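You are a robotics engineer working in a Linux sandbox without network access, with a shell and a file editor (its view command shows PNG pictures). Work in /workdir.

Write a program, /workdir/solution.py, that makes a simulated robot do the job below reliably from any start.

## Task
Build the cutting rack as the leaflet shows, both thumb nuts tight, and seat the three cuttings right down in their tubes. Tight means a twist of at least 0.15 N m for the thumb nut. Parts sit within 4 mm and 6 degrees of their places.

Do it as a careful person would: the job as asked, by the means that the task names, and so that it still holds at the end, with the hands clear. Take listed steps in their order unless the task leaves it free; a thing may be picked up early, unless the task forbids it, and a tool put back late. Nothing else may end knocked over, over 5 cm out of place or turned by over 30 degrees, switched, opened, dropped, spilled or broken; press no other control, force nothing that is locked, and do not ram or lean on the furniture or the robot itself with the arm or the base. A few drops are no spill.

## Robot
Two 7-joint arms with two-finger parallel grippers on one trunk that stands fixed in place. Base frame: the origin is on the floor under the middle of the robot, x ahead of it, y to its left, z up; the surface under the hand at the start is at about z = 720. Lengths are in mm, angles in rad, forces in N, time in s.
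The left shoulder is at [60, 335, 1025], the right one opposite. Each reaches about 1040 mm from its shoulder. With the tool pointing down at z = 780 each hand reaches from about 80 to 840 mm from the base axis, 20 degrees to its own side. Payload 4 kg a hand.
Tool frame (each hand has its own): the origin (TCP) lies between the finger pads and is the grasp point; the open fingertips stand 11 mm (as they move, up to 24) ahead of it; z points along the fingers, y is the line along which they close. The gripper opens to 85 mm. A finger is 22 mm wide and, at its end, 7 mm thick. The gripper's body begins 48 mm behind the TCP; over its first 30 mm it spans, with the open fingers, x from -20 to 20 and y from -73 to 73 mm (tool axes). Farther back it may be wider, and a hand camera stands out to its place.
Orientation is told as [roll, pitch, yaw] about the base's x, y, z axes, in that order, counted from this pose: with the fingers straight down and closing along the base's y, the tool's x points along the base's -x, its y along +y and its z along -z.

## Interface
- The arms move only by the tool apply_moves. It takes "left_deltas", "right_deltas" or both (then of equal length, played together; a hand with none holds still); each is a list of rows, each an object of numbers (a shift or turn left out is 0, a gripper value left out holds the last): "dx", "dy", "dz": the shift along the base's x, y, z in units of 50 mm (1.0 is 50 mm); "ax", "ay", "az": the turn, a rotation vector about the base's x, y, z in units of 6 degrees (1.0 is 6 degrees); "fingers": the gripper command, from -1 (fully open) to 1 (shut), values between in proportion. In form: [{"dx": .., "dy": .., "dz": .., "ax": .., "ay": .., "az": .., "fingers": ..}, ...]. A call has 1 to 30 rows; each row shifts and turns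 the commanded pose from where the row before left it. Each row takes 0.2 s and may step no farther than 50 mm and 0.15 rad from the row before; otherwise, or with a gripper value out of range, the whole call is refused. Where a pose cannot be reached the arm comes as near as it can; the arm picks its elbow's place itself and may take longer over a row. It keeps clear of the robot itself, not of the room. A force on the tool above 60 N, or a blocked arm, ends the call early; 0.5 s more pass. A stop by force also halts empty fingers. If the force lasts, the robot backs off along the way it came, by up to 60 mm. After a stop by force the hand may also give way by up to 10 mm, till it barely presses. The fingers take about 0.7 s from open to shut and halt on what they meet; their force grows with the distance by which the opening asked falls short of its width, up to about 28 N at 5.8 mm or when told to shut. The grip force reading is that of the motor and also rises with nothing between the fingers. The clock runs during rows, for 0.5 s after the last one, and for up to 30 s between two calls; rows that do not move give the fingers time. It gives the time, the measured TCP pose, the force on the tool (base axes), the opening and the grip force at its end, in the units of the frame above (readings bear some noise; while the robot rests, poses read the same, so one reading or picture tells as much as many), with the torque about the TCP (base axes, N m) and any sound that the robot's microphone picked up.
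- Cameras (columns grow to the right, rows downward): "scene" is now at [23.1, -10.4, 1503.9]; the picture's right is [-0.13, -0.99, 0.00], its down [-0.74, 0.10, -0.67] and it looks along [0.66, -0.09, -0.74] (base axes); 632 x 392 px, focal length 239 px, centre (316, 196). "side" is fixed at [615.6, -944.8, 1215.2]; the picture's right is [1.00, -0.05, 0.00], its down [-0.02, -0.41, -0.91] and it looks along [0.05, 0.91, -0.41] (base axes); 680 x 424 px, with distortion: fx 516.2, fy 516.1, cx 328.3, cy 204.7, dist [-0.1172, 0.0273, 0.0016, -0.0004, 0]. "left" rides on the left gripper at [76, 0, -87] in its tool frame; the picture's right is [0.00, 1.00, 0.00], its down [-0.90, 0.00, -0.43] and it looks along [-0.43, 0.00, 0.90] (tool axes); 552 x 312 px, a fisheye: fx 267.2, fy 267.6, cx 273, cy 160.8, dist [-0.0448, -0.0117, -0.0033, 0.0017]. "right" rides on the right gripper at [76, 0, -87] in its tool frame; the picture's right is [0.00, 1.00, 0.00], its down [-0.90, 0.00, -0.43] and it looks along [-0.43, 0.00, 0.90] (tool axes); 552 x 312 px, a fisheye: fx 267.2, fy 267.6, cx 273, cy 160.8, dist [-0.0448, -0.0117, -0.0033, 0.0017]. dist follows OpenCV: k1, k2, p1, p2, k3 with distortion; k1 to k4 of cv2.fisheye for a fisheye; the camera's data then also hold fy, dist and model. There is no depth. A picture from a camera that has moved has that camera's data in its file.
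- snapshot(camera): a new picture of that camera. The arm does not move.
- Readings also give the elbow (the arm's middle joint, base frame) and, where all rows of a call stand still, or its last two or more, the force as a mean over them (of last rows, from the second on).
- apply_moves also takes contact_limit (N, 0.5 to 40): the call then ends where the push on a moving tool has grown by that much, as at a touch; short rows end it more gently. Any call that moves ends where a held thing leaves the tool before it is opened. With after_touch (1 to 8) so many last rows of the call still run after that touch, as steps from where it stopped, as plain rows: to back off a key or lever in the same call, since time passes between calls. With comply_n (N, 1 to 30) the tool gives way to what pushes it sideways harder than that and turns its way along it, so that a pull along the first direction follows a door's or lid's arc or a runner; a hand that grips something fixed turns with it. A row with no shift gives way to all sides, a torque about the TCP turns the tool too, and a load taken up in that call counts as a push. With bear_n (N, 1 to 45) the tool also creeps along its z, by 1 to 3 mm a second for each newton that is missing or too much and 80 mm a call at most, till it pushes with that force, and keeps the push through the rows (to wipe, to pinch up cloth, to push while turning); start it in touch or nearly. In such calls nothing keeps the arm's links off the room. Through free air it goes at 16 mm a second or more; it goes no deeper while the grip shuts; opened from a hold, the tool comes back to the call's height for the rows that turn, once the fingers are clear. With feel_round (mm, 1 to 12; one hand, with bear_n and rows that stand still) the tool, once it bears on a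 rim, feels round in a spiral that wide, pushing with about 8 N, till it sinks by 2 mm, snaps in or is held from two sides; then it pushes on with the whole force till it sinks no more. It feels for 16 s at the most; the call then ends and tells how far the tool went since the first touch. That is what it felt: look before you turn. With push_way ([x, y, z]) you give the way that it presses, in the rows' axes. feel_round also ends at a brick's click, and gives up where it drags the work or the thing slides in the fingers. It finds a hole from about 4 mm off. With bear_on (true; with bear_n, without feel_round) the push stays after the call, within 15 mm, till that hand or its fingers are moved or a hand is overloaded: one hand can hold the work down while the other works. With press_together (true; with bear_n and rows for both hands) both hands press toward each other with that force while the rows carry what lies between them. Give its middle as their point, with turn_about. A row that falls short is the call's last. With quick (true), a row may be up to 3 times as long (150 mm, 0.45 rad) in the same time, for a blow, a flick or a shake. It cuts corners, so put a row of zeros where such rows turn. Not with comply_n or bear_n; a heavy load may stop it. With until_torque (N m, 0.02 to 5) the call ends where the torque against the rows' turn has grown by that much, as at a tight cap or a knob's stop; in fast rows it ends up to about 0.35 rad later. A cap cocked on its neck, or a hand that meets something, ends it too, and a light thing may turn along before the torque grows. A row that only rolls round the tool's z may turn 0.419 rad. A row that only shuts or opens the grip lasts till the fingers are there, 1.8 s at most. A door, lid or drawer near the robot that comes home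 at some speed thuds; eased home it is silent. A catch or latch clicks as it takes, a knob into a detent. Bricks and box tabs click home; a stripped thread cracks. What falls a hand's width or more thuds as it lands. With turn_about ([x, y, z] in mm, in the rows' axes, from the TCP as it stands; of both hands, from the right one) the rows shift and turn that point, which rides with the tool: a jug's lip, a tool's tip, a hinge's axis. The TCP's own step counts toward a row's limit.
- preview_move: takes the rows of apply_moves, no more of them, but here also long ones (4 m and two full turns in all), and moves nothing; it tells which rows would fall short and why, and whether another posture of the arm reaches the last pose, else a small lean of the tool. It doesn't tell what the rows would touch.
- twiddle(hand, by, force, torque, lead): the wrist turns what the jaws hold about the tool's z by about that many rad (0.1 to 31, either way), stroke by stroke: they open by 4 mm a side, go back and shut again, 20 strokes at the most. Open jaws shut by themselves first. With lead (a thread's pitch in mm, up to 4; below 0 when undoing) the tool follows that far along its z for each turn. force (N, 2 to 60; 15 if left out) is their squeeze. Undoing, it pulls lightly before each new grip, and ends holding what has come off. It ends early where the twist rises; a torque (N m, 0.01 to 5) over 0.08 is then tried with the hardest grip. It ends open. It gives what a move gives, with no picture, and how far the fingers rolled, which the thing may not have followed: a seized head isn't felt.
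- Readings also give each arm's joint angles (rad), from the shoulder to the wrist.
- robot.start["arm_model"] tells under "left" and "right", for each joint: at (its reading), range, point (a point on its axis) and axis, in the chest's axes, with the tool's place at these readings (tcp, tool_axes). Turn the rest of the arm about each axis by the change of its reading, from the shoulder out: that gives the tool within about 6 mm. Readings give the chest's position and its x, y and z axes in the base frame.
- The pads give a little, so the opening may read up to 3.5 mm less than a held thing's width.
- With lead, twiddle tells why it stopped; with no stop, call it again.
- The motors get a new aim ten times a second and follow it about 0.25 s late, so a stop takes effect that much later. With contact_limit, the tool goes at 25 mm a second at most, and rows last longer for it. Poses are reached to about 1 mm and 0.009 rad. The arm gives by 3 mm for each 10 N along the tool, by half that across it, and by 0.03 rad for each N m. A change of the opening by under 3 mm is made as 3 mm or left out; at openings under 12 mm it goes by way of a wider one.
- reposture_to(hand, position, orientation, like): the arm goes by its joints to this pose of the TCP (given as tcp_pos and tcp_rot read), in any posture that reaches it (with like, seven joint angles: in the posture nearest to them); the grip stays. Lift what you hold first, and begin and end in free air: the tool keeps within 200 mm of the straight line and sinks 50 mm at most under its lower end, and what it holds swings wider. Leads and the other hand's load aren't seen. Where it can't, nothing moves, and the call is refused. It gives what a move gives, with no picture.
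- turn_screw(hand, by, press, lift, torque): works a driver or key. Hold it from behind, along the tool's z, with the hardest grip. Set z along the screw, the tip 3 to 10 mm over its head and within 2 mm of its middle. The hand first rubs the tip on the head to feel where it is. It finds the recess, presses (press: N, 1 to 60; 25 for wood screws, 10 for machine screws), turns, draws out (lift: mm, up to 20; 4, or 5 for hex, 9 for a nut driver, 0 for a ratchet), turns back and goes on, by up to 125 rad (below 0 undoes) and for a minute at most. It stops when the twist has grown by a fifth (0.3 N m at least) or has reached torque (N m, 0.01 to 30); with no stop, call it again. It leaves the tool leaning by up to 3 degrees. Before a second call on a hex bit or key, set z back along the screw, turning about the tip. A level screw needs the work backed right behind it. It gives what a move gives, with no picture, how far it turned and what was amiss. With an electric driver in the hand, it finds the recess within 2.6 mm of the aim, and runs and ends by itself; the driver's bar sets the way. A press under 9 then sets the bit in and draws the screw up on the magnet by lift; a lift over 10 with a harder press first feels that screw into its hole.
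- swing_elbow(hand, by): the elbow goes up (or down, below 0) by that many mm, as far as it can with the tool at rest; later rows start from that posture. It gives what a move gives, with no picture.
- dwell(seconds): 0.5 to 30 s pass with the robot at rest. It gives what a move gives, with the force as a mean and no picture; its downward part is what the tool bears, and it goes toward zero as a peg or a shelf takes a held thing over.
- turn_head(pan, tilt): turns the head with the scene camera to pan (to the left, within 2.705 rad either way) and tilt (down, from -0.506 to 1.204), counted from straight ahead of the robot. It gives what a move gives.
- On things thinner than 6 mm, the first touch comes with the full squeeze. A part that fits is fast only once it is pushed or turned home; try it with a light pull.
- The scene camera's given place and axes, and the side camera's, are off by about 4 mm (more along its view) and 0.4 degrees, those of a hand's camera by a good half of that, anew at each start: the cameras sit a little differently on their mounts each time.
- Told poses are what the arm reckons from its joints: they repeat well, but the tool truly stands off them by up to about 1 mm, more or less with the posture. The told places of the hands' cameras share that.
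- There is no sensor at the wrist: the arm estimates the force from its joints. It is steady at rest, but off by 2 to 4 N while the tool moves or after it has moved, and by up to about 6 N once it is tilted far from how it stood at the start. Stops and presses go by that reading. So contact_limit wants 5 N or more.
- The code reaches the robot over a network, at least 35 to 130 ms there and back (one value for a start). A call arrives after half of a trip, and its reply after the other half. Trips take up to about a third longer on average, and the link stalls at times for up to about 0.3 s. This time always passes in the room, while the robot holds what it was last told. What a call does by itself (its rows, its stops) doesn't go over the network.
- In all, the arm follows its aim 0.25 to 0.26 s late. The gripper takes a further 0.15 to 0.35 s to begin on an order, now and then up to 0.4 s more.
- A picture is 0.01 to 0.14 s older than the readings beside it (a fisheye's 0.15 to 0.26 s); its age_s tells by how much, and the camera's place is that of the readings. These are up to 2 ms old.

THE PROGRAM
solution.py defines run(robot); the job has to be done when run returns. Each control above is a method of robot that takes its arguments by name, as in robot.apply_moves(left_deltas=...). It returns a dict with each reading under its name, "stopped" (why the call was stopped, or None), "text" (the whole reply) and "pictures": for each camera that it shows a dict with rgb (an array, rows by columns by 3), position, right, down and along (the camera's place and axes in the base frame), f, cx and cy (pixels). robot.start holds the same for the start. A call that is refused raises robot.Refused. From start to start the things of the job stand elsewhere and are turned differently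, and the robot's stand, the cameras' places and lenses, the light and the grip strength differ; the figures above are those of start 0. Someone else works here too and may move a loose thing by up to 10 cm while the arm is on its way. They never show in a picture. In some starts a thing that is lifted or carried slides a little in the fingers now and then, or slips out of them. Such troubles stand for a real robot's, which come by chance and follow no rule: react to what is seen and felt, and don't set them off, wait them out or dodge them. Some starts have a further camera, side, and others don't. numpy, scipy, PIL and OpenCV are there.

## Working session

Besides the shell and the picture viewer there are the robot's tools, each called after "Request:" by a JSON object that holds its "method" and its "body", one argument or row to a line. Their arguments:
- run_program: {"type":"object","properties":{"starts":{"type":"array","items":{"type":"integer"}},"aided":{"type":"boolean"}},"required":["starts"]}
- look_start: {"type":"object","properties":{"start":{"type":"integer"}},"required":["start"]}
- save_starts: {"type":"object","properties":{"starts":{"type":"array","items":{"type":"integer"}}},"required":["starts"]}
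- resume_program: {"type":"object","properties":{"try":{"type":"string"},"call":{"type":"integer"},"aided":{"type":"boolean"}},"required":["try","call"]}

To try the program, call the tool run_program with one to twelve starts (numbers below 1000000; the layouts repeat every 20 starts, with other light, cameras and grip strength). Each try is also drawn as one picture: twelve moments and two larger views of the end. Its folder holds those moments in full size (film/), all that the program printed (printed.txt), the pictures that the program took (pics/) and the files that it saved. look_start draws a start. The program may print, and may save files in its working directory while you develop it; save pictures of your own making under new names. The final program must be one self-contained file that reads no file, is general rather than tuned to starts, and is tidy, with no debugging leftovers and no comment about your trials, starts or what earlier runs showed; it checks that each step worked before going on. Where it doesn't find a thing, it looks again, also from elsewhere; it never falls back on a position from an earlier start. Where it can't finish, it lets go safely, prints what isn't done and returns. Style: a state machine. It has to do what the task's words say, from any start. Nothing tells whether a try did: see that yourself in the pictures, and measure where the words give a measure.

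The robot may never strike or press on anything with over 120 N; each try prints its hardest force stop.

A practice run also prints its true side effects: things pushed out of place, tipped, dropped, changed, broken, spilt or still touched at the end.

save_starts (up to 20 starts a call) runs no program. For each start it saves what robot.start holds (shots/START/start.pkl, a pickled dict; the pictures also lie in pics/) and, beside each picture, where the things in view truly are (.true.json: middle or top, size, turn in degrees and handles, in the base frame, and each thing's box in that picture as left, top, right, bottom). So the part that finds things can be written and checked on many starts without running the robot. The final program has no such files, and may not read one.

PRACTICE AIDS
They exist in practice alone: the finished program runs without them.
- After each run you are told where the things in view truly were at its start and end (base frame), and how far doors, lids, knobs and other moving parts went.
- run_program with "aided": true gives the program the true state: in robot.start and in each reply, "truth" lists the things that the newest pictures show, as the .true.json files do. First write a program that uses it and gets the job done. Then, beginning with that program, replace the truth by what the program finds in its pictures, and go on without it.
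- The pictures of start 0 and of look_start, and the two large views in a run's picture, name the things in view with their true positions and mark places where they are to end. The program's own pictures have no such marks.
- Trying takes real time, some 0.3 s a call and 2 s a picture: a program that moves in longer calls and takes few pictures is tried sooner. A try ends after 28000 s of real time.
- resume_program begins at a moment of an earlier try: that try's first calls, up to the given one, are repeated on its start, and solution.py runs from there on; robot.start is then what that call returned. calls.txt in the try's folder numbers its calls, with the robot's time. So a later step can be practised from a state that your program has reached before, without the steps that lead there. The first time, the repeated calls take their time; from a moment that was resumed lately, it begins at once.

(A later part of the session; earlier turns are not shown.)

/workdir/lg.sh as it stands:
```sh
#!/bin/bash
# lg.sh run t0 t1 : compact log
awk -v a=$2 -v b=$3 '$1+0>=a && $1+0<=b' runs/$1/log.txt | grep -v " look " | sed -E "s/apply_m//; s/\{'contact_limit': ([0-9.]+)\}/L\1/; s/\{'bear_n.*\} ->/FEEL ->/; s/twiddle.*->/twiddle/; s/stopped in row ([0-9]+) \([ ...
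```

View /workdir/v/n2.png

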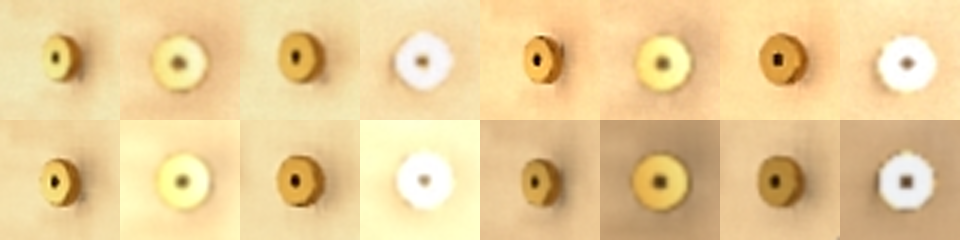

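Request:
{"method": "run_program", "body": {
  "starts": [22,25,26,32,20,21,24,28],
  "aided": true
}}

```text
start 22: the program ran to its end; ended at 1444 s after 516 calls; force stops 0; side effects: none; picture: runs/035_start22/film.png
truly, at the start (base frame, mm): rack upright middle [703.0, 235.0, 777.0], turned -90.0 degrees; rack upright middle [703.0, 160.0, 777.0], turned -90.0 degrees; tube rail middle [848.0, -75.0, 749.0], turned -90.0 degrees; rooting tube middle [698.0, -290.0, 778.0], turned -90.0 degrees; rooting tube middle [698.0, -359.0, 778.0], turned -90.0 degrees; rooting tube middle [698.0, -428.0, 778.0], turned -90.0 degrees; ivy cutting middle [612.0, -362.0, 779.0], turned -90.0 degrees; nerve plant cutting middle [613.0, -432.0, 775.0], turned -90.0 degrees; peperomia cutting middle [615.0, -295.0, 780.0], turned -90.0 degrees; thumb nut middle [608.0, 235.0, 739.0], turned -90.0 degrees; thumb nut middle [608.0, 160.0, 739.0], turned -90.0 degrees; plant guide card middle [525.0, -881.0, 829.0], turned -158.0 degrees; plastic beaker middle [379.0, -944.0, 801.0], turned -180.0 degrees; clip jar lid middle [475.0, -965.0, 879.0], turned to 220.0 degrees (shut 0.0, open 220.0); marble pebble middle [320.0, -953.0, 768.0], turned 7.0 degrees; plant guide card middle [107.0, -883.0, 829.0], turned -174.0 degrees
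truly, at the end (base frame, mm): rack upright middle [719.0, 14.0, 783.0], turned -92.0 degrees; rack upright middle [718.0, -166.0, 783.0], turned -92.0 degrees; tube rail middle [718.0, -76.0, 815.0], turned -90.0 degrees; rooting tube middle [719.0, -30.0, 793.0], turned -75.0 degrees; rooting tube middle [719.0, -75.0, 793.0], turned -60.0 degrees; rooting tube middle [719.0, -121.0, 793.0], turned -60.0 degrees; ivy cutting middle [719.0, -28.0, 839.0], turned -108.0 degrees; nerve plant cutting middle [718.0, -75.0, 835.0], turned -79.0 degrees; peperomia cutting middle [719.0, -119.0, 840.0], turned -32.0 degrees; thumb nut middle [719.0, 14.0, 827.0], turned -139.0 degrees; thumb nut middle [718.0, -166.0, 827.0], turned -123.0 degrees
truly, parts that move: clip jar lid turns from 0 (shut) to 220 (open) degrees: 220 at the start, 220 to 220 on the way, 220 at the end
right thumb nut: stands up to 0.32 N m
left thumb nut: stands up to 0.34 N m
pink cutting: stopped in row 14 (right hand): the arm was blocked (upper arm on something outside); the commanded pose is now the measured one
pink cutting: stopped in row 2 (right hand): the arm was blocked (upper arm on something outside); the commanded pose is now the measured one
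pink cutting: stopped in row 2 (right hand): the arm was blocked (upper arm on something outside); the commanded pose is now the measured one
pink cutting: stopped in row 2 (right hand): the arm was blocked (upper arm on something outside); the commanded pose is now the measured one
pink cutting: stopped in row 2 (right hand): the arm was blocked (upper arm on something outside); the commanded pose is now the measured one
pink cutting: stopped in row 11 (right hand): the arm was blocked (upper arm on something outside); the commanded pose is now the measured one
pink cutting: stopped in row 5 (right hand): the arm was blocked (upper arm on something outside); the commanded pose is now the measured one
yellow cutting: the fingers shut at 30.8 mm
yellow cutting: the fingers shut at 31.2 mm
yellow cutting: the fingers shut at 31.2 mm
yellow cutting: the fingers shut at 31.6 mm
The rack is built, both nuts are tight and the cuttings are seated.

start 25: the program ran to its end; ended at 1092 s after 393 calls; force stops 0; side effects: pressed on near table with the arm or base; picture: runs/035_start25/film.png
truly, at the start (base frame, mm): rack upright middle [703.0, 235.0, 777.0], turned -90.0 degrees; rack upright middle [703.0, 160.0, 777.0], turned -90.0 degrees; tube rail middle [848.0, -75.0, 749.0], turned -90.0 degrees; rooting tube middle [698.0, -290.0, 778.0], turned -90.0 degrees; rooting tube middle [698.0, -359.0, 778.0], turned -90.0 degrees; rooting tube middle [698.0, -428.0, 778.0], turned -90.0 degrees; ivy cutting middle [612.0, -363.0, 779.0], turned -90.0 degrees; nerve plant cutting middle [613.0, -432.0, 775.0], turned -90.0 degrees; peperomia cutting middle [615.0, -296.0, 780.0], turned -90.0 degrees; thumb nut middle [608.0, 235.0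, 739.0], turned -90.0 degrees; thumb nut middle [608.0, 160.0, 739.0], turned -90.0 degrees; cutting rack base middle [718.0, -75.0, 742.0], turned -90.0 degrees; cutting rack board middle [728.0, -75.0, 749.0], turned -90.0 degrees
truly, at the end (base frame, mm): rack upright middle [718.0, 14.0, 783.0], turned -91.0 degrees; rack upright middle [718.0, -165.0, 783.0], turned -91.0 degrees; tube rail middle [718.0, -75.0, 815.0], turned -89.0 degrees; rooting tube middle [717.0, -30.0, 793.0], turned -75.0 degrees; rooting tube middle [718.0, -75.0, 793.0], turned -61.0 degrees; rooting tube middle [719.0, -121.0, 793.0], turned -60.0 degrees; ivy cutting middle [716.0, -27.0, 839.0], turned -108.0 degrees; nerve plant cutting middle [613.0, -432.0, 775.0], turned -90.0 degrees; peperomia cutting middle [615.0, -296.0, 780.0], turned -90.0 degrees; thumb nut middle [718.0, 14.0, 827.0], turned -136.0 degrees; thumb nut middle [718.0, -165.0, 827.0], turned -139.0 degrees
right thumb nut: stands up to 0.28 N m
left thumb nut: the part is not where it was seen
left thumb nut: stands up to 0.39 N m
left tube: the part does not sit in its place
pink cutting: stopped in row 14 (right hand): the arm was blocked (upper arm on something outside); the commanded pose is now the measured one
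pink cutting: stopped in row 4 (right hand): the arm was blocked (upper arm on something outside); the commanded pose is now the measured one
pink cutting: stopped in row 4 (right hand): the arm was blocked (upper arm on something outside); the commanded pose is now the measured one
pink cutting: stopped in row 4 (right hand): the arm was blocked (upper arm on something outside); the commanded pose is now the measured one
pink cutting: stopped in row 4 (right hand): the arm was blocked (upper arm on something outside); the commanded pose is now the measured one
pink cutting: stopped in row 4 (right hand): the arm was blocked (upper arm on something outside); the commanded pose is now the measured one
pink cutting: stopped in row 2 (right hand): the arm was blocked (upper arm on something outside); the commanded pose is now the measured one
pink cutting: stopped in row 3 (right hand): the arm was blocked (upper arm on something outside); the commanded pose is now the measured one
pink cutting: stopped in row 2 (right hand): the arm was blocked (upper arm on something outside); the commanded pose is now the measured one
pink cutting: stopped in row 2 (right hand): the arm was blocked (upper arm on something outside); the commanded pose is now the measured one
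pink cutting: stopped in row 2 (right hand): the arm was blocked (upper arm on something outside); the commanded pose is now the measured one
pink cutting: stopped in row 2 (right hand): the arm was blocked (upper arm on something outside); the commanded pose is now the measured one
Not done: pink cutting, yellow cutting.

start 26: the program ran to its end; ended at 1269 s after 498 calls; force stops 0; side effects: none; picture: runs/035_start26/film.png
truly, at the start (base frame, mm): rack upright middle [703.0, 235.0, 777.0], turned -90.0 degrees; rack upright middle [703.0, 160.0, 777.0], turned -90.0 degrees; tube rail middle [848.0, -75.0, 749.0], turned -90.0 degrees; rooting tube middle [698.0, -290.0, 778.0], turned -90.0 degrees; rooting tube middle [698.0, -359.0, 778.0], turned -90.0 degrees; rooting tube middle [698.0, -428.0, 778.0], turned -90.0 degrees; ivy cutting middle [612.0, -363.0, 779.0], turned -90.0 degrees; nerve plant cutting middle [613.0, -432.0, 775.0], turned -90.0 degrees; peperomia cutting middle [615.0, -296.0, 780.0], turned -90.0 degrees; thumb nut middle [608.0, 235.0, 739.0], turned -90.0 degrees; thumb nut middle [608.0, 160.0, 739.0], turned -90.0 degrees; cutting rack base middle [718.0, -75.0, 742.0], turned -90.0 degrees; cutting rack board middle [728.0, -75.0, 749.0], turned -90.0 degrees
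truly, at the end (base frame, mm): rack upright middle [719.0, 16.0, 783.0], turned -92.0 degrees; rack upright middle [718.0, -164.0, 783.0], turned -91.0 degrees; tube rail middle [719.0, -75.0, 815.0], turned -90.0 degrees; rooting tube middle [718.0, -28.0, 793.0], turned -75.0 degrees; rooting tube middle [720.0, -75.0, 793.0], turned -59.0 degrees; rooting tube middle [719.0, -121.0, 793.0], turned -55.0 degrees; ivy cutting middle [718.0, -27.0, 839.0], turned -107.0 degrees; nerve plant cutting middle [719.0, -73.0, 835.0], turned -107.0 degrees; peperomia cutting middle [719.0, -119.0, 840.0], turned -11.0 degrees; thumb nut middle [719.0, 16.0, 827.0], turned -135.0 degrees; thumb nut middle [718.0, -164.0, 827.0], turned -114.0 degrees
right thumb nut: stands up to 0.22 N m
left thumb nut: stands up to 0.19 N m
pink cutting: the robot refused reposture_to: it found no way there; nothing moved
pink cutting: stopped in row 14 (right hand): the arm was blocked (upper arm on something outside); the commanded pose is now the measured one
pink cutting: stopped in row 4 (right hand): the arm was blocked (upper arm on something outside); the commanded pose is now the measured one
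pink cutting: stopped in row 4 (right hand): the arm was blocked (upper arm on something outside); the commanded pose is now the measured one
pink cutting: stopped in row 4 (right hand): the arm was blocked (upper arm on something outside); the commanded pose is now the measured one
pink cutting: stopped in row 1 (right hand): the arm was blocked (upper arm on something outside); the commanded pose is now the measured one
pink cutting: stopped in row 2 (right hand): the arm was blocked (upper arm on something outside); the commanded pose is now the measured one
pink cutting: stopped in row 2 (right hand): the arm was blocked (upper arm on something outside); the commanded pose is now the measured one
pink cutting: stopped in row 2 (right hand): the arm was blocked (upper arm on something outside); the commanded pose is now the measured one
yellow cutting: the part and the rack can't both be made out
The rack is built, both nuts are tight and the cuttings are seated.

start 32: the program ran to its end; ended at 1685 s after 634 calls; force stops 0; side effects: none; picture: runs/035_start32/film.png
truly, at the start (base frame, mm): rack upright middle [703.0, 235.0, 777.0], turned -90.0 degrees; rack upright middle [703.0, 160.0, 777.0], turned -90.0 degrees; tube rail middle [848.0, -75.0, 749.0], turned -90.0 degrees; rooting tube middle [698.0, -290.0, 778.0], turned -90.0 degrees; rooting tube middle [698.0, -359.0, 778.0], turned -90.0 degrees; rooting tube middle [698.0, -428.0, 778.0], turned -90.0 degrees; ivy cutting middle [612.0, -363.0, 779.0], turned -90.0 degrees; nerve plant cutting middle [613.0, -432.0, 775.0], turned -90.0 degrees; peperomia cutting middle [615.0, -296.0, 780.0], turned -90.0 degrees; thumb nut middle [608.0, 235.0, 739.0], turned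 -90.0 degrees; thumb nut middle [608.0, 160.0, 739.0], turned -90.0 degrees; cutting rack base middle [718.0, -75.0, 742.0], turned -90.0 degrees; cutting rack board middle [728.0, -75.0, 749.0], turned -90.0 degrees
truly, at the end (base frame, mm): rack upright middle [718.0, 14.0, 783.0], turned -91.0 degrees; rack upright middle [718.0, -165.0, 783.0], turned -91.0 degrees; tube rail middle [718.0, -76.0, 815.0], turned -89.0 degrees; rooting tube middle [717.0, -30.0, 793.0], turned -75.0 degrees; rooting tube middle [717.0, -76.0, 793.0], turned -60.0 degrees; rooting tube middle [718.0, -122.0, 793.0], turned -58.0 degrees; ivy cutting middle [718.0, -28.0, 839.0], turned -110.0 degrees; nerve plant cutting middle [718.0, -75.0, 835.0], turned -87.0 degrees; peperomia cutting middle [721.0, -121.0, 840.0], turned -51.0 degrees; thumb nut middle [718.0, 14.0, 827.0], turned -142.0 degrees; thumb nut middle [718.0, -165.0, 827.0], turned -143.0 degrees
right thumb nut: stands up to 0.37 N m
left thumb nut: stands up to 0.39 N m
pink cutting: stopped in row 14 (right hand): the arm was blocked (upper arm on something outside); the commanded pose is now the measured one
pink cutting: stopped in row 4 (right hand): the arm was blocked (upper arm on something outside); the commanded pose is now the measured one
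pink cutting: stopped in row 4 (right hand): the arm was blocked (upper arm on something outside); the commanded pose is now the measured one
pink cutting: stopped in row 4 (right hand): the arm was blocked (upper arm on something outside); the commanded pose is now the measured one
pink cutting: stopped in row 4 (right hand): the arm was blocked (upper arm on something outside); the commanded pose is now the measured one
pink cutting: stopped in row 2 (right hand): the arm was blocked (upper arm on something outside); the commanded pose is now the measured one
pink cutting: stopped in row 4 (right hand): the arm was blocked (upper arm on something outside); the commanded pose is now the measured one
pink cutting: stopped in row 4 (right hand): the arm was blocked (upper arm on something outside); the commanded pose is now the measured one
pink cutting: stopped in row 2 (right hand): the arm was blocked; the commanded pose is now the measured one
pink cutting: stopped in row 2 (right hand): the arm was blocked (upper arm on something outside); the commanded pose is now the measured one
yellow cutting: the fingers shut at 30.8 mm
yellow cutting: the fingers shut at 32.0 mm
yellow cutting: the fingers shut at 31.1 mm
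yellow cutting: the fingers shut at 31.1 mm
yellow cutting: the fingers shut at 30.8 mm
yellow cutting: the fingers shut at 31.1 mm
yellow cutting: the fingers shut at 30.8 mm
The rack is built, both nuts are tight and the cuttings are seated.

start 20: the program ran to its end; ended at 1037 s after 385 calls; force stops 0; side effects: none; picture: runs/035_start20/film.png
truly, at the start (base frame, mm): rack upright middle [703.0, 235.0, 777.0], turned -90.0 degrees; rack upright middle [703.0, 160.0, 777.0], turned -90.0 degrees; tube rail middle [848.0, -75.0, 749.0], turned -90.0 degrees; rooting tube middle [698.0, -290.0, 778.0], turned -90.0 degrees; rooting tube middle [698.0, -359.0, 778.0], turned -90.0 degrees; rooting tube middle [698.0, -428.0, 778.0], turned -90.0 degrees; ivy cutting middle [612.0, -363.0, 779.0], turned -90.0 degrees; nerve plant cutting middle [613.0, -432.0, 775.0], turned -90.0 degrees; peperomia cutting middle [615.0, -296.0, 780.0], turned -90.0 degrees; thumb nut middle [608.0, 235.0, 739.0], turned -90.0 degrees; thumb nut middle [608.0, 160.0, 739.0], turned -90.0 degrees; plant guide card middle [524.0, -881.0, 829.0], turned -158.0 degrees; clip jar lid middle [474.0, -965.0, 879.0], turned to 220.0 degrees (shut 0.0, open 220.0); plastic beaker middle [379.0, -944.0, 801.0], turned 180.0 degrees; plant guide card middle [107.0, -883.0, 829.0], turned -174.0 degrees; marble pebble middle [319.0, -953.0, 768.0], turned 7.0 degrees
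truly, at the end (base frame, mm): rack upright middle [889.0, 224.0, 767.0], turned 159.0 degrees; rack upright middle [705.0, 224.0, 786.0], turned -178.0 degrees; tube rail middle [793.0, 251.0, 761.0], turned -179.0 degrees; rooting tube middle [718.0, -203.0, 778.0], turned -87.0 degrees; rooting tube middle [716.0, -271.0, 778.0], turned -88.0 degrees; rooting tube middle [716.0, -341.0, 778.0], turned -93.0 degrees; ivy cutting middle [630.0, -273.0, 779.0], turned -91.0 degrees; nerve plant cutting middle [630.0, -343.0, 775.0], turned -91.0 degrees; peperomia cutting middle [635.0, -206.0, 780.0], turned -91.0 degrees; thumb nut middle [879.0, 266.0, 746.0], turned -176.0 degrees; thumb nut middle [702.0, 259.0, 761.0], turned -151.0 degrees
truly, parts that move: clip jar lid turns from 0 (shut) to 220 (open) degrees: 220 at the start, 220 to 220 on the way, 220 at the end
right thumb nut: stands up to 0.51 N m
left thumb nut: the nut has only stood up to 0.00 N m
left thumb nut: the nut is not on its stud
left thumb nut: a closer look does not show the part
left thumb nut: the arm fell short
left thumb nut: the part slipped out of the fingers
left thumb nut: the part is not in sight
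left thumb nut: a closer look does not show the part
left thumb nut: a closer look does not show the part
left thumb nut: a closer look does not show the part
left thumb nut: a closer look does not show the part
left thumb nut: a closer look does not show the part
Not done: left thumb nut, left tube, middle tube, right tube, green cutting, pink cutting, yellow cutting.

start 21: the program ran to its end; ended at 969 s after 336 calls; force stops 0; side effects: none; picture: runs/035_start21/film.png
truly, at the start (base frame, mm): rack upright middle [703.0, 235.0, 777.0], turned -90.0 degrees; rack upright middle [703.0, 160.0, 777.0], turned -90.0 degrees; tube rail middle [848.0, -75.0, 749.0], turned -90.0 degrees; rooting tube middle [698.0, -290.0, 778.0], turned -90.0 degrees; rooting tube middle [698.0, -359.0, 778.0], turned -90.0 degrees; rooting tube middle [698.0, -428.0, 778.0], turned -90.0 degrees; ivy cutting middle [612.0, -363.0, 779.0], turned -90.0 degrees; nerve plant cutting middle [613.0, -432.0, 775.0], turned -90.0 degrees; peperomia cutting middle [615.0, -296.0, 780.0], turned -90.0 degrees; thumb nut middle [608.0, 235.0, 739.0], turned -90.0 degrees; thumb nut middle [608.0, 160.0, 739.0], turned -90.0 degrees; cutting rack base middle [718.0, -75.0, 742.0], turned -90.0 degrees; cutting rack board middle [728.0, -75.0, 749.0], turned -90.0 degrees
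truly, at the end (base frame, mm): rack upright middle [719.0, 14.0, 783.0], turned -91.0 degrees; rack upright middle [719.0, -166.0, 783.0], turned -91.0 degrees; tube rail middle [719.0, -76.0, 815.0], turned -89.0 degrees; rooting tube middle [719.0, -30.0, 793.0], turned -74.0 degrees; rooting tube middle [719.0, -76.0, 793.0], turned -59.0 degrees; rooting tube middle [719.0, -122.0, 793.0], turned -60.0 degrees; ivy cutting middle [718.0, -28.0, 839.0], turned -107.0 degrees; nerve plant cutting middle [613.0, -432.0, 775.0], turned -90.0 degrees; peperomia cutting middle [615.0, -295.0, 780.0], turned -90.0 degrees; thumb nut middle [719.0, 14.0, 827.0], turned -138.0 degrees; thumb nut middle [719.0, -166.0, 827.0], turned -120.0 degrees
right thumb nut: stands up to 0.30 N m
left thumb nut: stands up to 0.26 N m
pink cutting: stopped in row 14 (right hand): the arm was blocked (upper arm on something outside); the commanded pose is now the measured one
pink cutting: stopped in row 3 (right hand): the arm was blocked (upper arm on something outside); the commanded pose is now the measured one
pink cutting: stopped in row 3 (right hand): the arm was blocked (upper arm on something outside); the commanded pose is now the measured one
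pink cutting: stopped in row 2 (right hand): the arm was blocked (upper arm on something outside); the commanded pose is now the measured one
pink cutting: stopped in row 4 (right hand): the arm was blocked (upper arm on something outside); the commanded pose is now the measured one
pink cutting: stopped in row 4 (right hand): the arm was blocked (upper arm on something outside); the commanded pose is now the measured one
pink cutting: stopped in row 4 (right hand): the arm was blocked (upper arm on something outside); the commanded pose is now the measured one
pink cutting: stopped in row 4 (right hand): the arm was blocked (upper arm on something outside); the commanded pose is now the measured one
pink cutting: stopped in row 4 (right hand): the arm was blocked (upper arm on something outside); the commanded pose is now the measured one
pink cutting: stopped in row 4 (right hand): the arm was blocked (upper arm on something outside); the commanded pose is now the measured one
pink cutting: stopped in row 4 (right hand): the arm was blocked (upper arm on something outside); the commanded pose is now the measured one
pink cutting: stopped in row 4 (right hand): the arm was blocked (upper arm on something outside); the commanded pose is now the measured one
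Not done: pink cutting, yellow cutting.

start 24: the program ran to its end; ended at 981 s after 358 calls; force stops 0; side effects: none; picture: runs/035_start24/film.png
truly, at the start (base frame, mm): rack upright middle [703.0, 235.0, 777.0], turned -90.0 degrees; rack upright middle [703.0, 160.0, 777.0], turned -90.0 degrees; tube rail middle [848.0, -75.0, 749.0], turned -90.0 degrees; rooting tube middle [698.0, -290.0, 778.0], turned -90.0 degrees; rooting tube middle [698.0, -359.0, 778.0], turned -90.0 degrees; rooting tube middle [698.0, -428.0, 778.0], turned -90.0 degrees; ivy cutting middle [612.0, -362.0, 779.0], turned -90.0 degrees; nerve plant cutting middle [613.0, -432.0, 775.0], turned -90.0 degrees; peperomia cutting middle [615.0, -295.0, 780.0], turned -90.0 degrees; thumb nut middle [608.0, 235.0, 739.0], turned -90.0 degrees; thumb nut middle [608.0, 160.0, 739.0], turned -90.0 degrees; cutting rack base middle [718.0, -75.0, 742.0], turned -90.0 degrees; cutting rack board middle [728.0, -75.0, 749.0], turned -90.0 degrees
truly, at the end (base frame, mm): rack upright middle [718.0, 15.0, 783.0], turned -91.0 degrees; rack upright middle [718.0, -164.0, 783.0], turned -91.0 degrees; tube rail middle [718.0, -74.0, 815.0], turned -90.0 degrees; rooting tube middle [718.0, -28.0, 793.0], turned -75.0 degrees; rooting tube middle [719.0, -74.0, 793.0], turned -61.0 degrees; rooting tube middle [718.0, -121.0, 793.0], turned -91.0 degrees; ivy cutting middle [718.0, -26.0, 839.0], turned -108.0 degrees; nerve plant cutting middle [613.0, -432.0, 775.0], turned -90.0 degrees; peperomia cutting middle [615.0, -295.0, 780.0], turned -90.0 degrees; thumb nut middle [718.0, 15.0, 827.0], turned -133.0 degrees; thumb nut middle [718.0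, -164.0, 827.0], turned -117.0 degrees
right thumb nut: stands up to 0.32 N m
left thumb nut: stands up to 0.21 N m
pink cutting: stopped in row 14 (right hand): the arm was blocked (upper arm on something outside); the commanded pose is now the measured one
pink cutting: stopped in row 2 (right hand): the arm was blocked (upper arm on something outside); the commanded pose is now the measured one
pink cutting: stopped in row 4 (right hand): the arm was blocked (upper arm on something outside); the commanded pose is now the measured one
pink cutting: stopped in row 2 (right hand): the arm was blocked (upper arm on something outside); the commanded pose is now the measured one
pink cutting: stopped in row 2 (right hand): the arm was blocked (upper arm on something outside); the commanded pose is now the measured one
pink cutting: stopped in row 2 (right hand): the arm was blocked (upper arm on something outside); the commanded pose is now the measured one
pink cutting: stopped in row 3 (right hand): the arm was blocked (upper arm on something outside); the commanded pose is now the measured one
pink cutting: stopped in row 3 (right hand): the arm was blocked (upper arm on something outside); the commanded pose is now the measured one
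pink cutting: stopped in row 3 (right hand): the arm was blocked (upper arm on something outside); the commanded pose is now the measured one
pink cutting: stopped in row 3 (right hand): the arm was blocked (forearm on something outside); the commanded pose is now the measured one
pink cutting: stopped in row 3 (right hand): the arm was blocked (upper arm on something outside); the commanded pose is now the measured one
pink cutting: stopped in row 3 (right hand): the arm was blocked (upper arm on something outside); the commanded pose is now the measured one
Not done: pink cutting, yellow cutting.

start 28: the program ran to its end; ended at 1074 s after 396 calls; force stops 0; side effects: none; picture: runs/035_start28/film.png
truly, at the start (base frame, mm): rack upright middle [703.0, 235.0, 777.0], turned -90.0 degrees; rack upright middle [703.0, 160.0, 777.0], turned -90.0 degrees; tube rail middle [848.0, -75.0, 749.0], turned -90.0 degrees; rooting tube middle [698.0, -290.0, 778.0], turned -90.0 degrees; rooting tube middle [698.0, -359.0, 778.0], turned -90.0 degrees; rooting tube middle [698.0, -428.0, 778.0], turned -90.0 degrees; ivy cutting middle [612.0, -363.0, 779.0], turned -90.0 degrees; nerve plant cutting middle [613.0, -432.0, 775.0], turned -90.0 degrees; peperomia cutting middle [615.0, -296.0, 780.0], turned -90.0 degrees; thumb nut middle [608.0, 235.0, 739.0], turned -90.0 degrees; thumb nut middle [608.0, 160.0, 739.0], turned -90.0 degrees; cutting rack base middle [718.0, -75.0, 742.0], turned -90.0 degrees; cutting rack board middle [728.0, -75.0, 749.0], turned -90.0 degrees
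truly, at the end (base frame, mm): rack upright middle [719.0, 15.0, 783.0], turned -92.0 degrees; rack upright middle [718.0, -165.0, 783.0], turned -91.0 degrees; tube rail middle [719.0, -75.0, 815.0], turned -90.0 degrees; rooting tube middle [719.0, -30.0, 793.0], turned -75.0 degrees; rooting tube middle [719.0, -74.0, 793.0], turned -60.0 degrees; rooting tube middle [718.0, -122.0, 793.0], turned -63.0 degrees; ivy cutting middle [718.0, -28.0, 839.0], turned -107.0 degrees; nerve plant cutting middle [718.0, -74.0, 835.0], turned -100.0 degrees; peperomia cutting middle [719.0, -121.0, 840.0], turned -53.0 degrees; thumb nut middle [719.0, 15.0, 827.0], turned -143.0 degrees; thumb nut middle [718.0, -165.0, 827.0], turned -144.0 degrees
right thumb nut: stands up to 0.34 N m
left thumb nut: stands up to 0.37 N m
pink cutting: stopped in row 14 (right hand): the arm was blocked (upper arm on something outside); the commanded pose is now the measured one
pink cutting: stopped in row 4 (right hand): the arm was blocked (upper arm on something outside); the commanded pose is now the measured one
pink cutting: stopped in row 4 (right hand): the arm was blocked (upper arm on something outside); the commanded pose is now the measured one
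pink cutting: stopped in row 4 (right hand): the arm was blocked (upper arm on something outside); the commanded pose is now the measured one
pink cutting: stopped in row 4 (right hand): the arm was blocked (upper arm on something outside); the commanded pose is now the measured one
pink cutting: stopped in row 2 (right hand): the arm was blocked (upper arm on something outside); the commanded pose is now the measured one
pink cutting: stopped in row 2 (right hand): the arm was blocked (upper arm on something outside); the commanded pose is now the measured one
pink cutting: stopped in row 2 (right hand): the arm was blocked (upper arm on something outside); the commanded pose is now the measured one
pink cutting: stopped in row 2 (right hand): the arm was blocked; the commanded pose is now the measured one
pink cutting: stopped in row 2 (right hand): the arm was blocked (upper arm on something outside); the commanded pose is now the measured one
pink cutting: stopped in row 3 (right hand): the arm was blocked (upper arm on something outside); the commanded pose is now the measured one
The rack is built, both nuts are tight and the cuttings are seated.
```

```bash
cd /workdir; grep -n "pink cutting" runs/035_start21/log.txt | head -3; t=$(grep "PLAN_MOVE pink" runs/035_start21/log.txt | head -1 | awk '{print $1}'); W=210 ./lg.sh 035_start21 $(echo "$t - 32" | bc) $(echo "$t + 22" | bc) | grep -v " fit "; echo; t=$(grep "PLAN_MOVE pink" runs/030_start23/log.txt | head -1 | awk '{print $1}'); W=210 ./lg.sh 030_start23 $t $(echo "$t + 22" | bc) | grep -v " fit "
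```

```text
21:  32.9       search pink cutting 1 0.5s 0.44 [ 613 -428  780] t0; 0.25 [ 613 -461  780] t0 TRUE [613.0, -432.0, 775.0] err [-0.1  4.   5.3] yaw -90.0 tilt 0
28:  58.7        ['green cutting', 'pink cutting', 'yellow cutting']
464: 921.1 PLAN_MOVE pink cutting
bash: bc: command not found
bash: bc: command not found
bash: bc: command not found
```

```bash
cd /workdir && grep -h TWISTS runs/035_start*/log.txt; t=$(grep "FASTEN left" runs/035_start20/log.txt | head -1 | awk '{print $1}'); W=200 ./lg.sh 035_start20 $(echo "$t - 16" | bc) $(echo "$t + 200" | bc) | head -50
```

```text
 450.9       TWISTS [0.51, 0.39, 0.27, 0.51, 0.42, 0.28, 0.46, 0.4]
 596.9       TWISTS []
 448.7       TWISTS [0.19, 0.03, 0.23, 0.14, 0.02, 0.3, 0.12, 0.02]
 769.2       TWISTS [0.17, 0.26, 0.15, 0.19, 0.21, 0.21, 0.24, 0.19]
 477.8       TWISTS [0.18, 0.13, 0.32, 0.2, 0.07, 0.23, 0.13, 0.09]
 799.8       TWISTS [0.21, 0.18, 0.14, 0.2, 0.34, 0.19, 0.23, 0.3]
 452.4       TWISTS [0.09, 0.09, 0.32, 0.09, 0.02, 0.28, -0.08, 0.14, 0.19]
 799.1       TWISTS [0.21, 0.06, -0.03, 0.18, 0.11, -0.03, 0.18, 0.11, 0.03, 0.11, 0.07, 0.2]
 473.7       TWISTS [0.05, 0.26, 0.28, 0.19, 0.21, 0.22, 0.08, 0.15]
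 874.2       TWISTS [0.22, 0.22, 0.08, 0.39, 0.21, 0.13, 0.22, 0.28]
 490.5       TWISTS [0.0, 0.2, 0.13, -0.17, 0.22, 0.13, 0.02, 0.12, 0.13, 0.09, 0.18]
 994.5       TWISTS [0.14, 0.08, 0.0, 0.15, -0.02, -0.04, 0.12, 0.08, 0.03, 0.09, 0.03, 0.17, 0.1, 0.0, 0.15, 0.06, 0.04, 0.14, 0.05, 0.19, 0.13, 0.07, 0.14, 0.1, 0.04, 0.13, 0.11, 0.11, 0.13, 0.08]
 465.1       TWISTS [0.11, 0.33, 0.33, 0.15, 0.34, 0.34, 0.09, 0.34]
 776.7       TWISTS [0.09, 0.36, 0.22, 0.08, 0.33, 0.29, 0.1, 0.37]
 467.1       TWISTS [0.23, 0.29, 0.33, 0.21, 0.33, 0.37, 0.06, 0.25]
 780.0       TWISTS [0.39, 0.33, 0.19, 0.13, 0.38, 0.32, 0.17, 0.39]bash: bc: command not found
bash: bc: command not found
```

View /workdir/runs/035_start20/film.png

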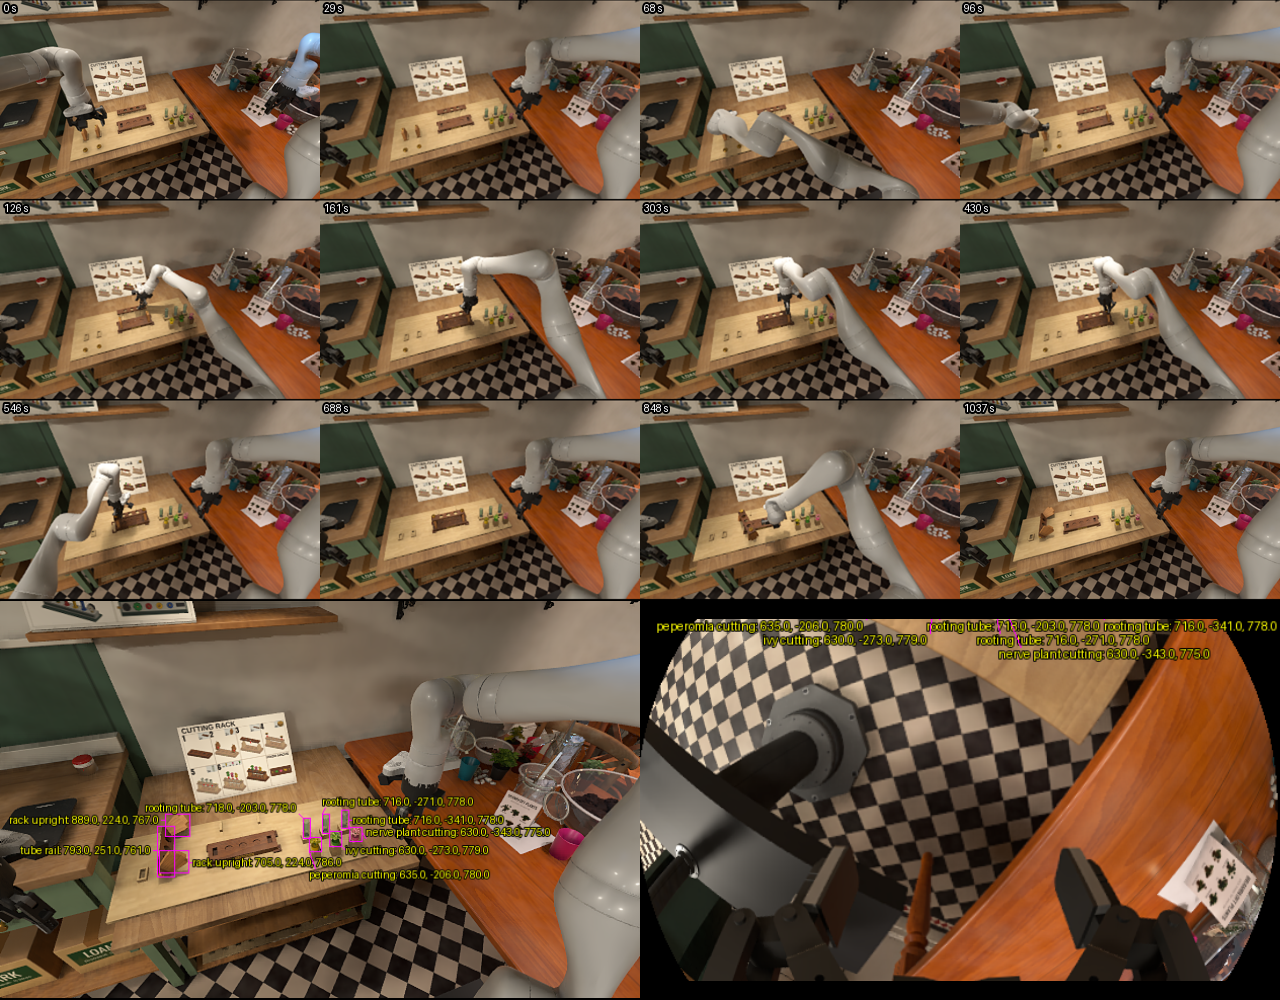

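```bash
cd /workdir && W=200 ./lg.sh 035_start20 452 640 | head -70
```

```text
 452.1 r 1 -> [719.3 -163. 847.2] f[0 0 -100] y3.13 j[0.2 0. -0. 1.4 -0.3] w44.8 F [1.6, -1.8, -1.5] 
 453.4 r 4 -> [719.5 -163.1 891.7] f[0 0 -100] y3.13 j[0.2 0. -0. 1.5 -0.3] w44.8 F [-1.2, -2.0, -0.7] 
 453.4 PRINT right thumb nut: stands up to 0.51 N m
 453.4 PLAN_MOVE left thumb nut
 453.4 plan left 0.40 [605.1 237.5 757.8] [20. -5. -98.] [717.6 16.5 852.2] [17. -10. -98.] w 24 goal [720.6 14.8 825.2] ruled out [0, 0]
 453.4 APPROACH left thumb nut
 458.8 r 18 -> [449.2 -390. 1000.3] f[0 0 -100] y-2.60 j[-0.2 -0.1 0. 1.2 0.7] w44.8 F [1.4, -1.3, -1.3] 
 461.7 r repostu 0 {'position': [450.0, -390.0, 1000.0], 'orientation': [0.0, 0.0, -2.6]} -> [450.1 -389.9 1000.2] f[0 0 -100] y-2.60 j[-0.9 -1. 0.4 1.2 0.3] w44.8 F [-0.1, -2.4, -0.6] 
 462.7 l 1 -> [449.7 389.8 1000. ] f[0 0 -100] y2.60 j[-0.8 -1. 0.3 1.2 0.3] w52.8 F [-0.6, -0.9, -2.8] 
 466.4 l 15 -> [596.4 240. 801.7] f[20 -4 -98] y2.89 j[-0.2 -0.5 0.7 0.6 -0.5] w52.8 F [1.2, -0.9, -1.1] 
 466.4 fit thumb nut 0.85 [607.2 235. 731.8] moved [-1.5 -1.7 1.1] [-0.1 -0.1 -0.2] tilt 0.4 TRUE [608.0, 235.0, 739.0] err [-0.9 0. 0.3] yaw -90.0 tilt 0
 466.4 fit thumb nut 0.85 [607.1 235. 731.8] moved [-1.5 -1.7 1.1] [-0.1 -0.1 -0.1] tilt 0.4 TRUE [608.0, 235.0, 739.0] err [-0.9 0. 0.3] yaw -90.0 tilt 0
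 466.4 PICK left thumb nut
 467.5 l 2 -> [596.4 236.9 793.4] f[20 -4 -98] y2.89 j[-0.2 -0.5 0.7 0.6 -0.5] w52.8 F [-0.4, -0.8, -0.7] 
 470.7 l 13 L7.0 -> [604.2 237. 758.5] f[19 -5 -98] y2.88 j[-0.1 -0.5 0.7 0.5 -0.5] w52.8 F [-1.4, -0.3, -0.1] 
 472.1 l 1 -> [604.1 237. 758.5] f[19 -5 -98] y2.88 j[-0.1 -0.5 0.7 0.5 -0.5] w23.0 F [-1.6, -0.6, -0.1] 
 472.1 ALIGN left thumb nut
 475.5 l 14 -> [681.7 16.8 877.3] f[18 -10 -98] y2.62 j[0.2 -0.6 0.6 1.1 -0.2] w23.0 F [-2.3, 0.3, -1.8] 
 475.5 fit thumb nut 0.80 [685.1 14.8 851.2] moved [0.3 -0.2 1. ] [-0. -0.4 -0. ] tilt 0.7 TRUE [686.0, 15.0, 858.0] err [-1. -0.2 0.7] yaw -105.0 tilt 1
 475.5 fit thumb nut 0.83 [685.6 14.6 852.1] moved [0.8 -0.4 1.9] [-0.5 -1.3 0. ] tilt 1.7 TRUE [686.0, 15.0, 858.0] err [-0.6 -0.4 1.6] yaw -105.0 tilt 1
 475.5 fit rack 0.70 [717.6 -74.7 751.9] moved [-2.7 0.5 0.7] [-0.1 0.2 -0.5] tilt 0.2 
 475.5 fit upright 0.48 [718.4 15.6 751.8] moved [-0.2 0.3 0. ] [-0.2 0.1 -0.2] tilt 0.4 TRUE [719.0, 15.0, 783.0] err [-0.4 0.7 0.3] yaw -90.0 tilt 0
 477.2 l 4 -> [716.7 17.1 866.7] f[16 -10 -98] y2.62 j[0.3 -0.6 0.6 1.2 -0.1] w23.0 F [-1.3, -1.4, -2.4] 
 477.2 INSERT left thumb nut
 479.3 l 8 L15.0 -> [715.4 17.4 852.4] f[16 -10 -98] y2.62 j[0.2 -0.7 0.6 1.2 -0.2] w23.0 F [-0.9, -0.6, 2.7] 
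 496.1 l 2 FEEL -> [714.3 17.2 852.4] f[18 -10 -98] y2.63 j[0.2 -0.6 0.6 1.2 -0.2] w23.0 F [3.6, 0.7, 6.3] WENT: [-1.0, 0.0, -0.2]
 496.1 fit thumb nut 0.79 [717.6 15.4 826.6] moved [-0.1 0.1 0.3] [-0. 0.2 -0. ] tilt 0.5 TRUE [718.0, 16.0, 833.0] err [-0.4 -0.6 1.1] yaw -104.0 tilt 0
 496.1 fit thumb nut 0.79 [717.6 15.4 826.7] moved [-0.1 0.1 0.4] [0. 0.6 -0. ] tilt 0.3 TRUE [718.0, 16.0, 833.0] err [-0.4 -0.6 1.2] yaw -104.0 tilt 0
 497.9 l 1 -> [714.2 17.3 852.2] f[18 -10 -98] y2.63 j[0.2 -0.6 0.6 1.2 -0.2] w51.2 F [-0.2, 0.5, 0.1] 
 499.3 l 4 -> [703.2 21.5 889.7] f[16 -10 -98] y2.62 j[0.2 -0.6 0.6 1.2 -0.2] w51.2 F [-0.1, -2.1, -1.0] 
 499.3 MISS [-3.1 -0.3 -6.6] [0.3 0.8 -1.1]
 500.2 l 2 -> [706.3 21.4 896.4] f[18 -10 -98] y2.63 j[0.2 -0.6 0.6 1.2 -0.2] w51.2 F [0.8, -0.2, -1.2] 
 500.2 VERIFY left thumb nut
 500.2 fit rack 0.79 [718. -74.5 752.1] moved [-2.3 0.7 0.9] [0. -0. 0.4] tilt 0.0 
 500.2 fit thumb nut 0.67 [717.4 15.1 826. ] moved [-0.3 -0.4 -0.1] [-0.2 0.3 0. ] tilt 0.3 TRUE [719.0, 16.0, 833.0] err [-1.6 -0.9 0.5] yaw -104.0 tilt 0
 500.2 fit thumb nut 0.68 [717.1 14.9 825.9] moved [-0.6 -0.5 -0.2] [-1. 2.1 0. ] tilt 2.4 TRUE [719.0, 16.0, 833.0] err [-1.6 -0.9 0.4] yaw -104.0 tilt 0
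 500.2 fit thumb nut 0.66 [717.6 15. 826.4] moved [-0. -0.4 -0.2] [-0.1 0.4 -0. ] tilt 0.4 TRUE [719.0, 16.0, 833.0] err [-1.4 -0.9 0.9] yaw -104.0 tilt 0
 500.2 fit thumb nut 0.68 [717. 14.7 826. ] moved [-0.6 -0.6 -0.6] [-1.6 2.9 0. ] tilt 3.2 TRUE [719.0, 16.0, 833.0] err [-1.6 -1. 0.5] yaw -104.0 tilt 0
 500.2 FASTEN left thumb nut
 501.7 l 1 -> [706.3 21.3 896.5] f[18 -10 -98] y2.63 j[0.2 -0.6 0.6 1.2 -0.2] w40.0 F [0.8, -0.2, -1.2] 
 503.9 l 8 -> [709. 18.5 892.4] f[2 -1 -100] y3.14 j[0.4 -0.5 0.5 1.7 -0.5] w40.0 F [-2.5, 0.1, -2.0] 
 503.9 fit thumb nut 0.74 [717.9 15.3 826.2] moved [0.5 0.2 0.3] [-0.1 -0.3 0. ] tilt 0.2 TRUE [719.0, 16.0, 833.0] err [-1.1 -0.6 0.7] yaw -104.0 tilt 0
 503.9 fit thumb nut 0.75 [718.6 15.3 827.3] moved [1.2 0.2 1.3] [-0.4 -1.6 0.1] tilt 1.4 TRUE [719.0, 16.0, 833.0] err [-0.6 -0.6 1.8] yaw -104.0 tilt 0
 505.1 l 2 -> [711.6 18.7 882.5] f[2 -1 -100] y-3.14 j[0.4 -0.5 0.5 1.7 -0.5] w40.0 F [-0.9, -0.9, -0.8] 
 508.2 l 13 L7.0 -> [717. 14.6 848.2] f[2 -1 -100] y3.14 j[0.4 -0.5 0.5 1.6 -0.5] w40.0 F [-2.0, -1.2, -1.0] 
 546.3 l twiddle [711.9 4.6 849. ] f[2 -1 -100] y1.02 j[0.5 -0.1 0.1 1.7 1.7] w0.0 F [-0.2, -0.3, -0.2] the grip shut on nothing fingers rolled: 6.283
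 550.1 l 16 -> [716.1 14.7 847. ] f[2 -1 -100] y3.14 j[0.4 0. 0. 1.6 -0.4] w0.0 F [-0.3, -0.6, -1.8] 
 553.5 l 13 -> [715.9 14.8 847.7] f[2 -1 -100] y2.64 j[0.4 -0. 0. 1.6 0.1] w0.0 F [-0.8, -0.2, -1.8] 
 555.0 l 5 -> [718. 15.5 846.9] f[2 -1 -100] y-3.14 j[0.4 0. -0. 1.6 -0.4] w0.0 F [-0.5, 0.9, -0.1] 
 559.0 l 17 -> [717.8 14.9 847.6] f[2 -1 -100] y2.49 j[0.4 -0. 0. 1.7 0.2] w0.0 F [-1.6, 0.1, 0.9] 
 560.8 l 6 -> [716.6 15.8 847.1] f[3 -2 -100] y-3.14 j[0.4 0. -0. 1.6 -0.4] w0.0 F [-0.5, -1.8, -0.6] 
 565.4 l 20 -> [716.8 15.7 846.9] f[3 -1 -100] y2.34 j[0.4 -0. 0. 1.6 0.4] w0.0 F [-1.4, -0.5, -0.6] 
 567.3 l 7 -> [716.6 14.9 847.9] f[3 -1 -100] y3.14 j[0.4 0. -0. 1.6 -0.4] w0.0 F [0.1, -0.8, -0.9] 
 570.7 l 14 -> [716.7 15.6 847.9] f[3 -1 -100] y2.59 j[0.4 -0. 0. 1.6 0.1] w0.0 F [-0.5, 0.1, -1.3] 
 572.3 l 5 -> [716.9 14.4 847.8] f[2 -1 -100] y-3.14 j[0.4 -0. 0. 1.7 -0.5] w0.0 F [-0.2, -1.7, -1.5] 
 576.5 l 18 -> [716.7 14.7 847.9] f[2 -1 -100] y2.45 j[0.4 -0.1 0. 1.7 0.2] w0.0 F [-0.8, -0.9, -1.6] 
 578.2 l 6 -> [718.1 15.6 847.9] f[2 -1 -100] y3.14 j[0.4 -0. 0. 1.7 -0.4] w0.0 F [-2.0, -0.2, -0.9] 
 583.2 l 22 -> [717.2 15.2 847.7] f[2 -1 -100] y2.29 j[0.4 -0.1 0.1 1.6 0.4] w0.0 F [-0.4, -0.2, -1.5] 
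 585.2 l 7 -> [717.3 15.7 847.8] f[2 -1 -100] y3.14 j[0.4 -0. 0. 1.7 -0.4] w0.0 F [-1.2, -0.9, -1.1] 
 588.8 l 15 -> [717.7 15.7 847.4] f[2 -1 -100] y2.54 j[0.4 -0. 0. 1.6 0.2] w0.0 F [-0.2, 0.3, 1.3] 
 590.5 l 6 -> [716.4 14.7 848.4] f[3 -1 -100] y-3.14 j[0.4 -0. 0. 1.6 -0.5] w0.0 F [-0.5, 0.1, -0.9] 
 594.9 l 19 -> [716.9 15. 847.9] f[2 -1 -100] y2.40 j[0.4 -0. 0. 1.6 0.3] w0.0 F [-0.5, -0.7, -1.3] 
 596.9 l 7 -> [716.7 15.4 847.9] f[2 -1 -100] y-3.14 j[0.4 -0. 0. 1.6 -0.4] w0.0 F [0.6, -1.2, -0.1] 
 596.9 TWISTS []
 598.3 l 1 -> [716.1 14. 848. ] f[2 -1 -100] y3.14 j[0.4 -0. 0. 1.6 -0.4] w44.5 F [-0.6, -2.8, -0.8] 
 599.9 l 5 -> [709.2 19.6 892.7] f[2 -1 -100] y-3.14 j[0.4 -0. 0. 1.7 -0.4] w44.8 F [-1.8, -0.5, -0.4] 
 599.9 PRINT left thumb nut: the nut has only stood up to 0.00 N m
 599.9 FASTEN left thumb nut
 601.0 l 1 -> [709.3 19.5 893.1] f[2 -1 -100] y-3.14 j[0.4 -0. 0. 1.7 -0.4] w40.0 F [-1.9, -0.9, -1.0] 
 602.5 l 4 -> [709.3 19.5 892.2] f[2 -1 -100] y-3.14 j[0.4 -0. 0. 1.7 -0.4] w40.0 F [-1.7, -1.1, -1.0] 
```

```bash
cd /workdir && W=190 ./lg.sh 035_start21 890 935 | grep -v " fit "; echo; t=$(grep "PLAN_MOVE pink" runs/030_start23/log.txt | head -1 | awk '{print int($1)}'); W=190 ./lg.sh 030_start23 $t $((t+22)) | grep -v " fit "
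```

```text
 892.4 l 30 -> [548.3 -300.1 808.3] f[96 -25 -15] y2.86 j[1.1 -0.2 2.2 1.3 -2.5] w52.8 F [-2.0, -1.1, 0.5] 
 893.7 l 4 -> [555.4 -347.4 795.5] f[96 -26 -5] y2.87 j[1.2 -0.2 2.2 1.2 -2.4] w52.8 F [-3.0, -0.6, -2.4] 
 893.7 PICK green cutting
 894.9 l 2 -> [562.4 -349.3 794.1] f[96 -26 -5] y2.88 j[1.2 -0.2 2.2 1.2 -2.4] w52.8 F [-3.6, 0.1, 0.7] 
 898.3 l 13 L7.0 -> [596.3 -359.8 793.7] f[96 -27 -5] y2.87 j[1.1 -0.2 2.2 1.1 -2.4] w52.8 F [-1.0, 0.8, -0.1] 
 900.0 l 1 -> [596.1 -359.8 793.2] f[96 -27 -5] y2.87 j[1.1 -0.2 2.2 1.1 -2.4] w24.7 F [-0.6, 0.7, -0.2] 
 900.0 ALIGN green cutting
 910.1 l 22 -> [704.6 -20.4 920.8] f[87 -50 -5] y2.62 j[1.3 1.6 -0.1 -1.2 -1.8] w24.7 F [-2.4, -0.5, -3.8] 
 911.8 l 4 -> [703.1 -20.2 919.9] f[87 -50 -2] y2.64 j[1.3 1.6 -0.2 -1.1 -1.8] w24.7 F [-1.9, 0.7, -1.4] 
 913.2 l 3 -> [702.1 -19.9 909.7] f[87 -50 -1] y2.66 j[1.3 1.6 -0.2 -1.1 -1.8] w24.7 F [-3.3, 0.7, -1.5] 
 913.2 INSERT green cutting
 918.1 l 22 L9.0 -> [703.1 -20.4 850.9] f[87 -50 0] y2.65 j[1.3 1.4 -0.4 -1.1 -1.5] w24.7 F [-2.3, 0.9, 3.4] 
 919.5 l 1 -> [703.2 -20.5 849.6] f[87 -50 -1] y2.64 j[1.3 1.4 -0.4 -1.1 -1.5] w52.5 F [-1.1, 0.0, -0.4] 
 921.1 l 5 -> [664.5 1.4 850.5] f[87 -50 -1] y2.64 j[1.3 1.3 -0.4 -1.3 -1.5] w52.5 F [-1.2, -0.7, -1.8] 
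 921.1 VERIFY green cutting
 921.1 PLAN_MOVE pink cutting
 921.1 plan right 1.57 [599.6 -442. 792.9] [86. 50. -5.] [702.7 -79.3 852.9] [96. 26. -5.] w 25 goal [719.4 -74.8 839. ] ruled out [0, 0]
 921.1 APPROACH pink cutting
 926.5 l 22 -> [449.8 391.5 1000.1] f[0 0 -100] y2.61 j[0.7 1.9 2.2 -1.7 -1.4] w52.5 F [-1.3, -1.4, 0.4] 

 817.9 r 5 -> [658.7 -46.7 859.6] f[96 25 -12] y-2.86 j[0.2 -0.6 -0.2 -1.6 0.5] w52.4 F [-1.8, 0.1, 0.7] 
 817.9 VERIFY green cutting
 817.9 PLAN_MOVE pink cutting
 817.9 plan right 1.48 [596.5 -428.3 791.8] [100. 0. -2.] [702.3 -79. 853. ] [97. 26. -2.] w 25 goal [719. -74.5 839.6] ruled out [0, 0]
 817.9 APPROACH pink cutting
 823.5 r 21 -> [551.1 -429.3 792.7] f[100 0 -2] y-3.13 j[-0.9 -0.4 0.9 -1.8 0.9] w52.4 F [-0.7, 0.6, -0.5] 
 823.5 PICK pink cutting
 824.6 r 2 -> [561.1 -433.6 793.4] f[100 0 -2] y-3.13 j[-0.9 -0.4 0.9 -1.8 0.8] w52.4 F [-3.2, 0.6, -0.7] 
 827.7 r 13 L7.0 -> [595.6 -432.7 792.3] f[100 0 -2] y-3.13 j[-0.9 -0.4 0.8 -1.7 0.8] w52.4 F [-2.4, 2.4, -2.6] 
 829.6 r 1 -> [596.1 -433.3 791.4] f[100 0 -2] y-3.12 j[-0.9 -0.4 0.8 -1.7 0.8] w24.7 F [-1.2, 2.2, -2.0] 
 829.6 ALIGN pink cutting
 834.2 r 20 -> [702. -78.9 921.4] f[97 26 -2] y-2.89 j[-0.2 -1. 0.1 -1.5 1. ] w24.7 F [-2.2, 2.2, -0.7] 
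 835.6 r 3 -> [701.4 -81.5 908.9] f[96 26 -1] y-2.89 j[-0.2 -1. 0.1 -1.6 1. ] w24.7 F [-1.1, 1.4, -1.4] 
 835.6 INSERT pink cutting
```

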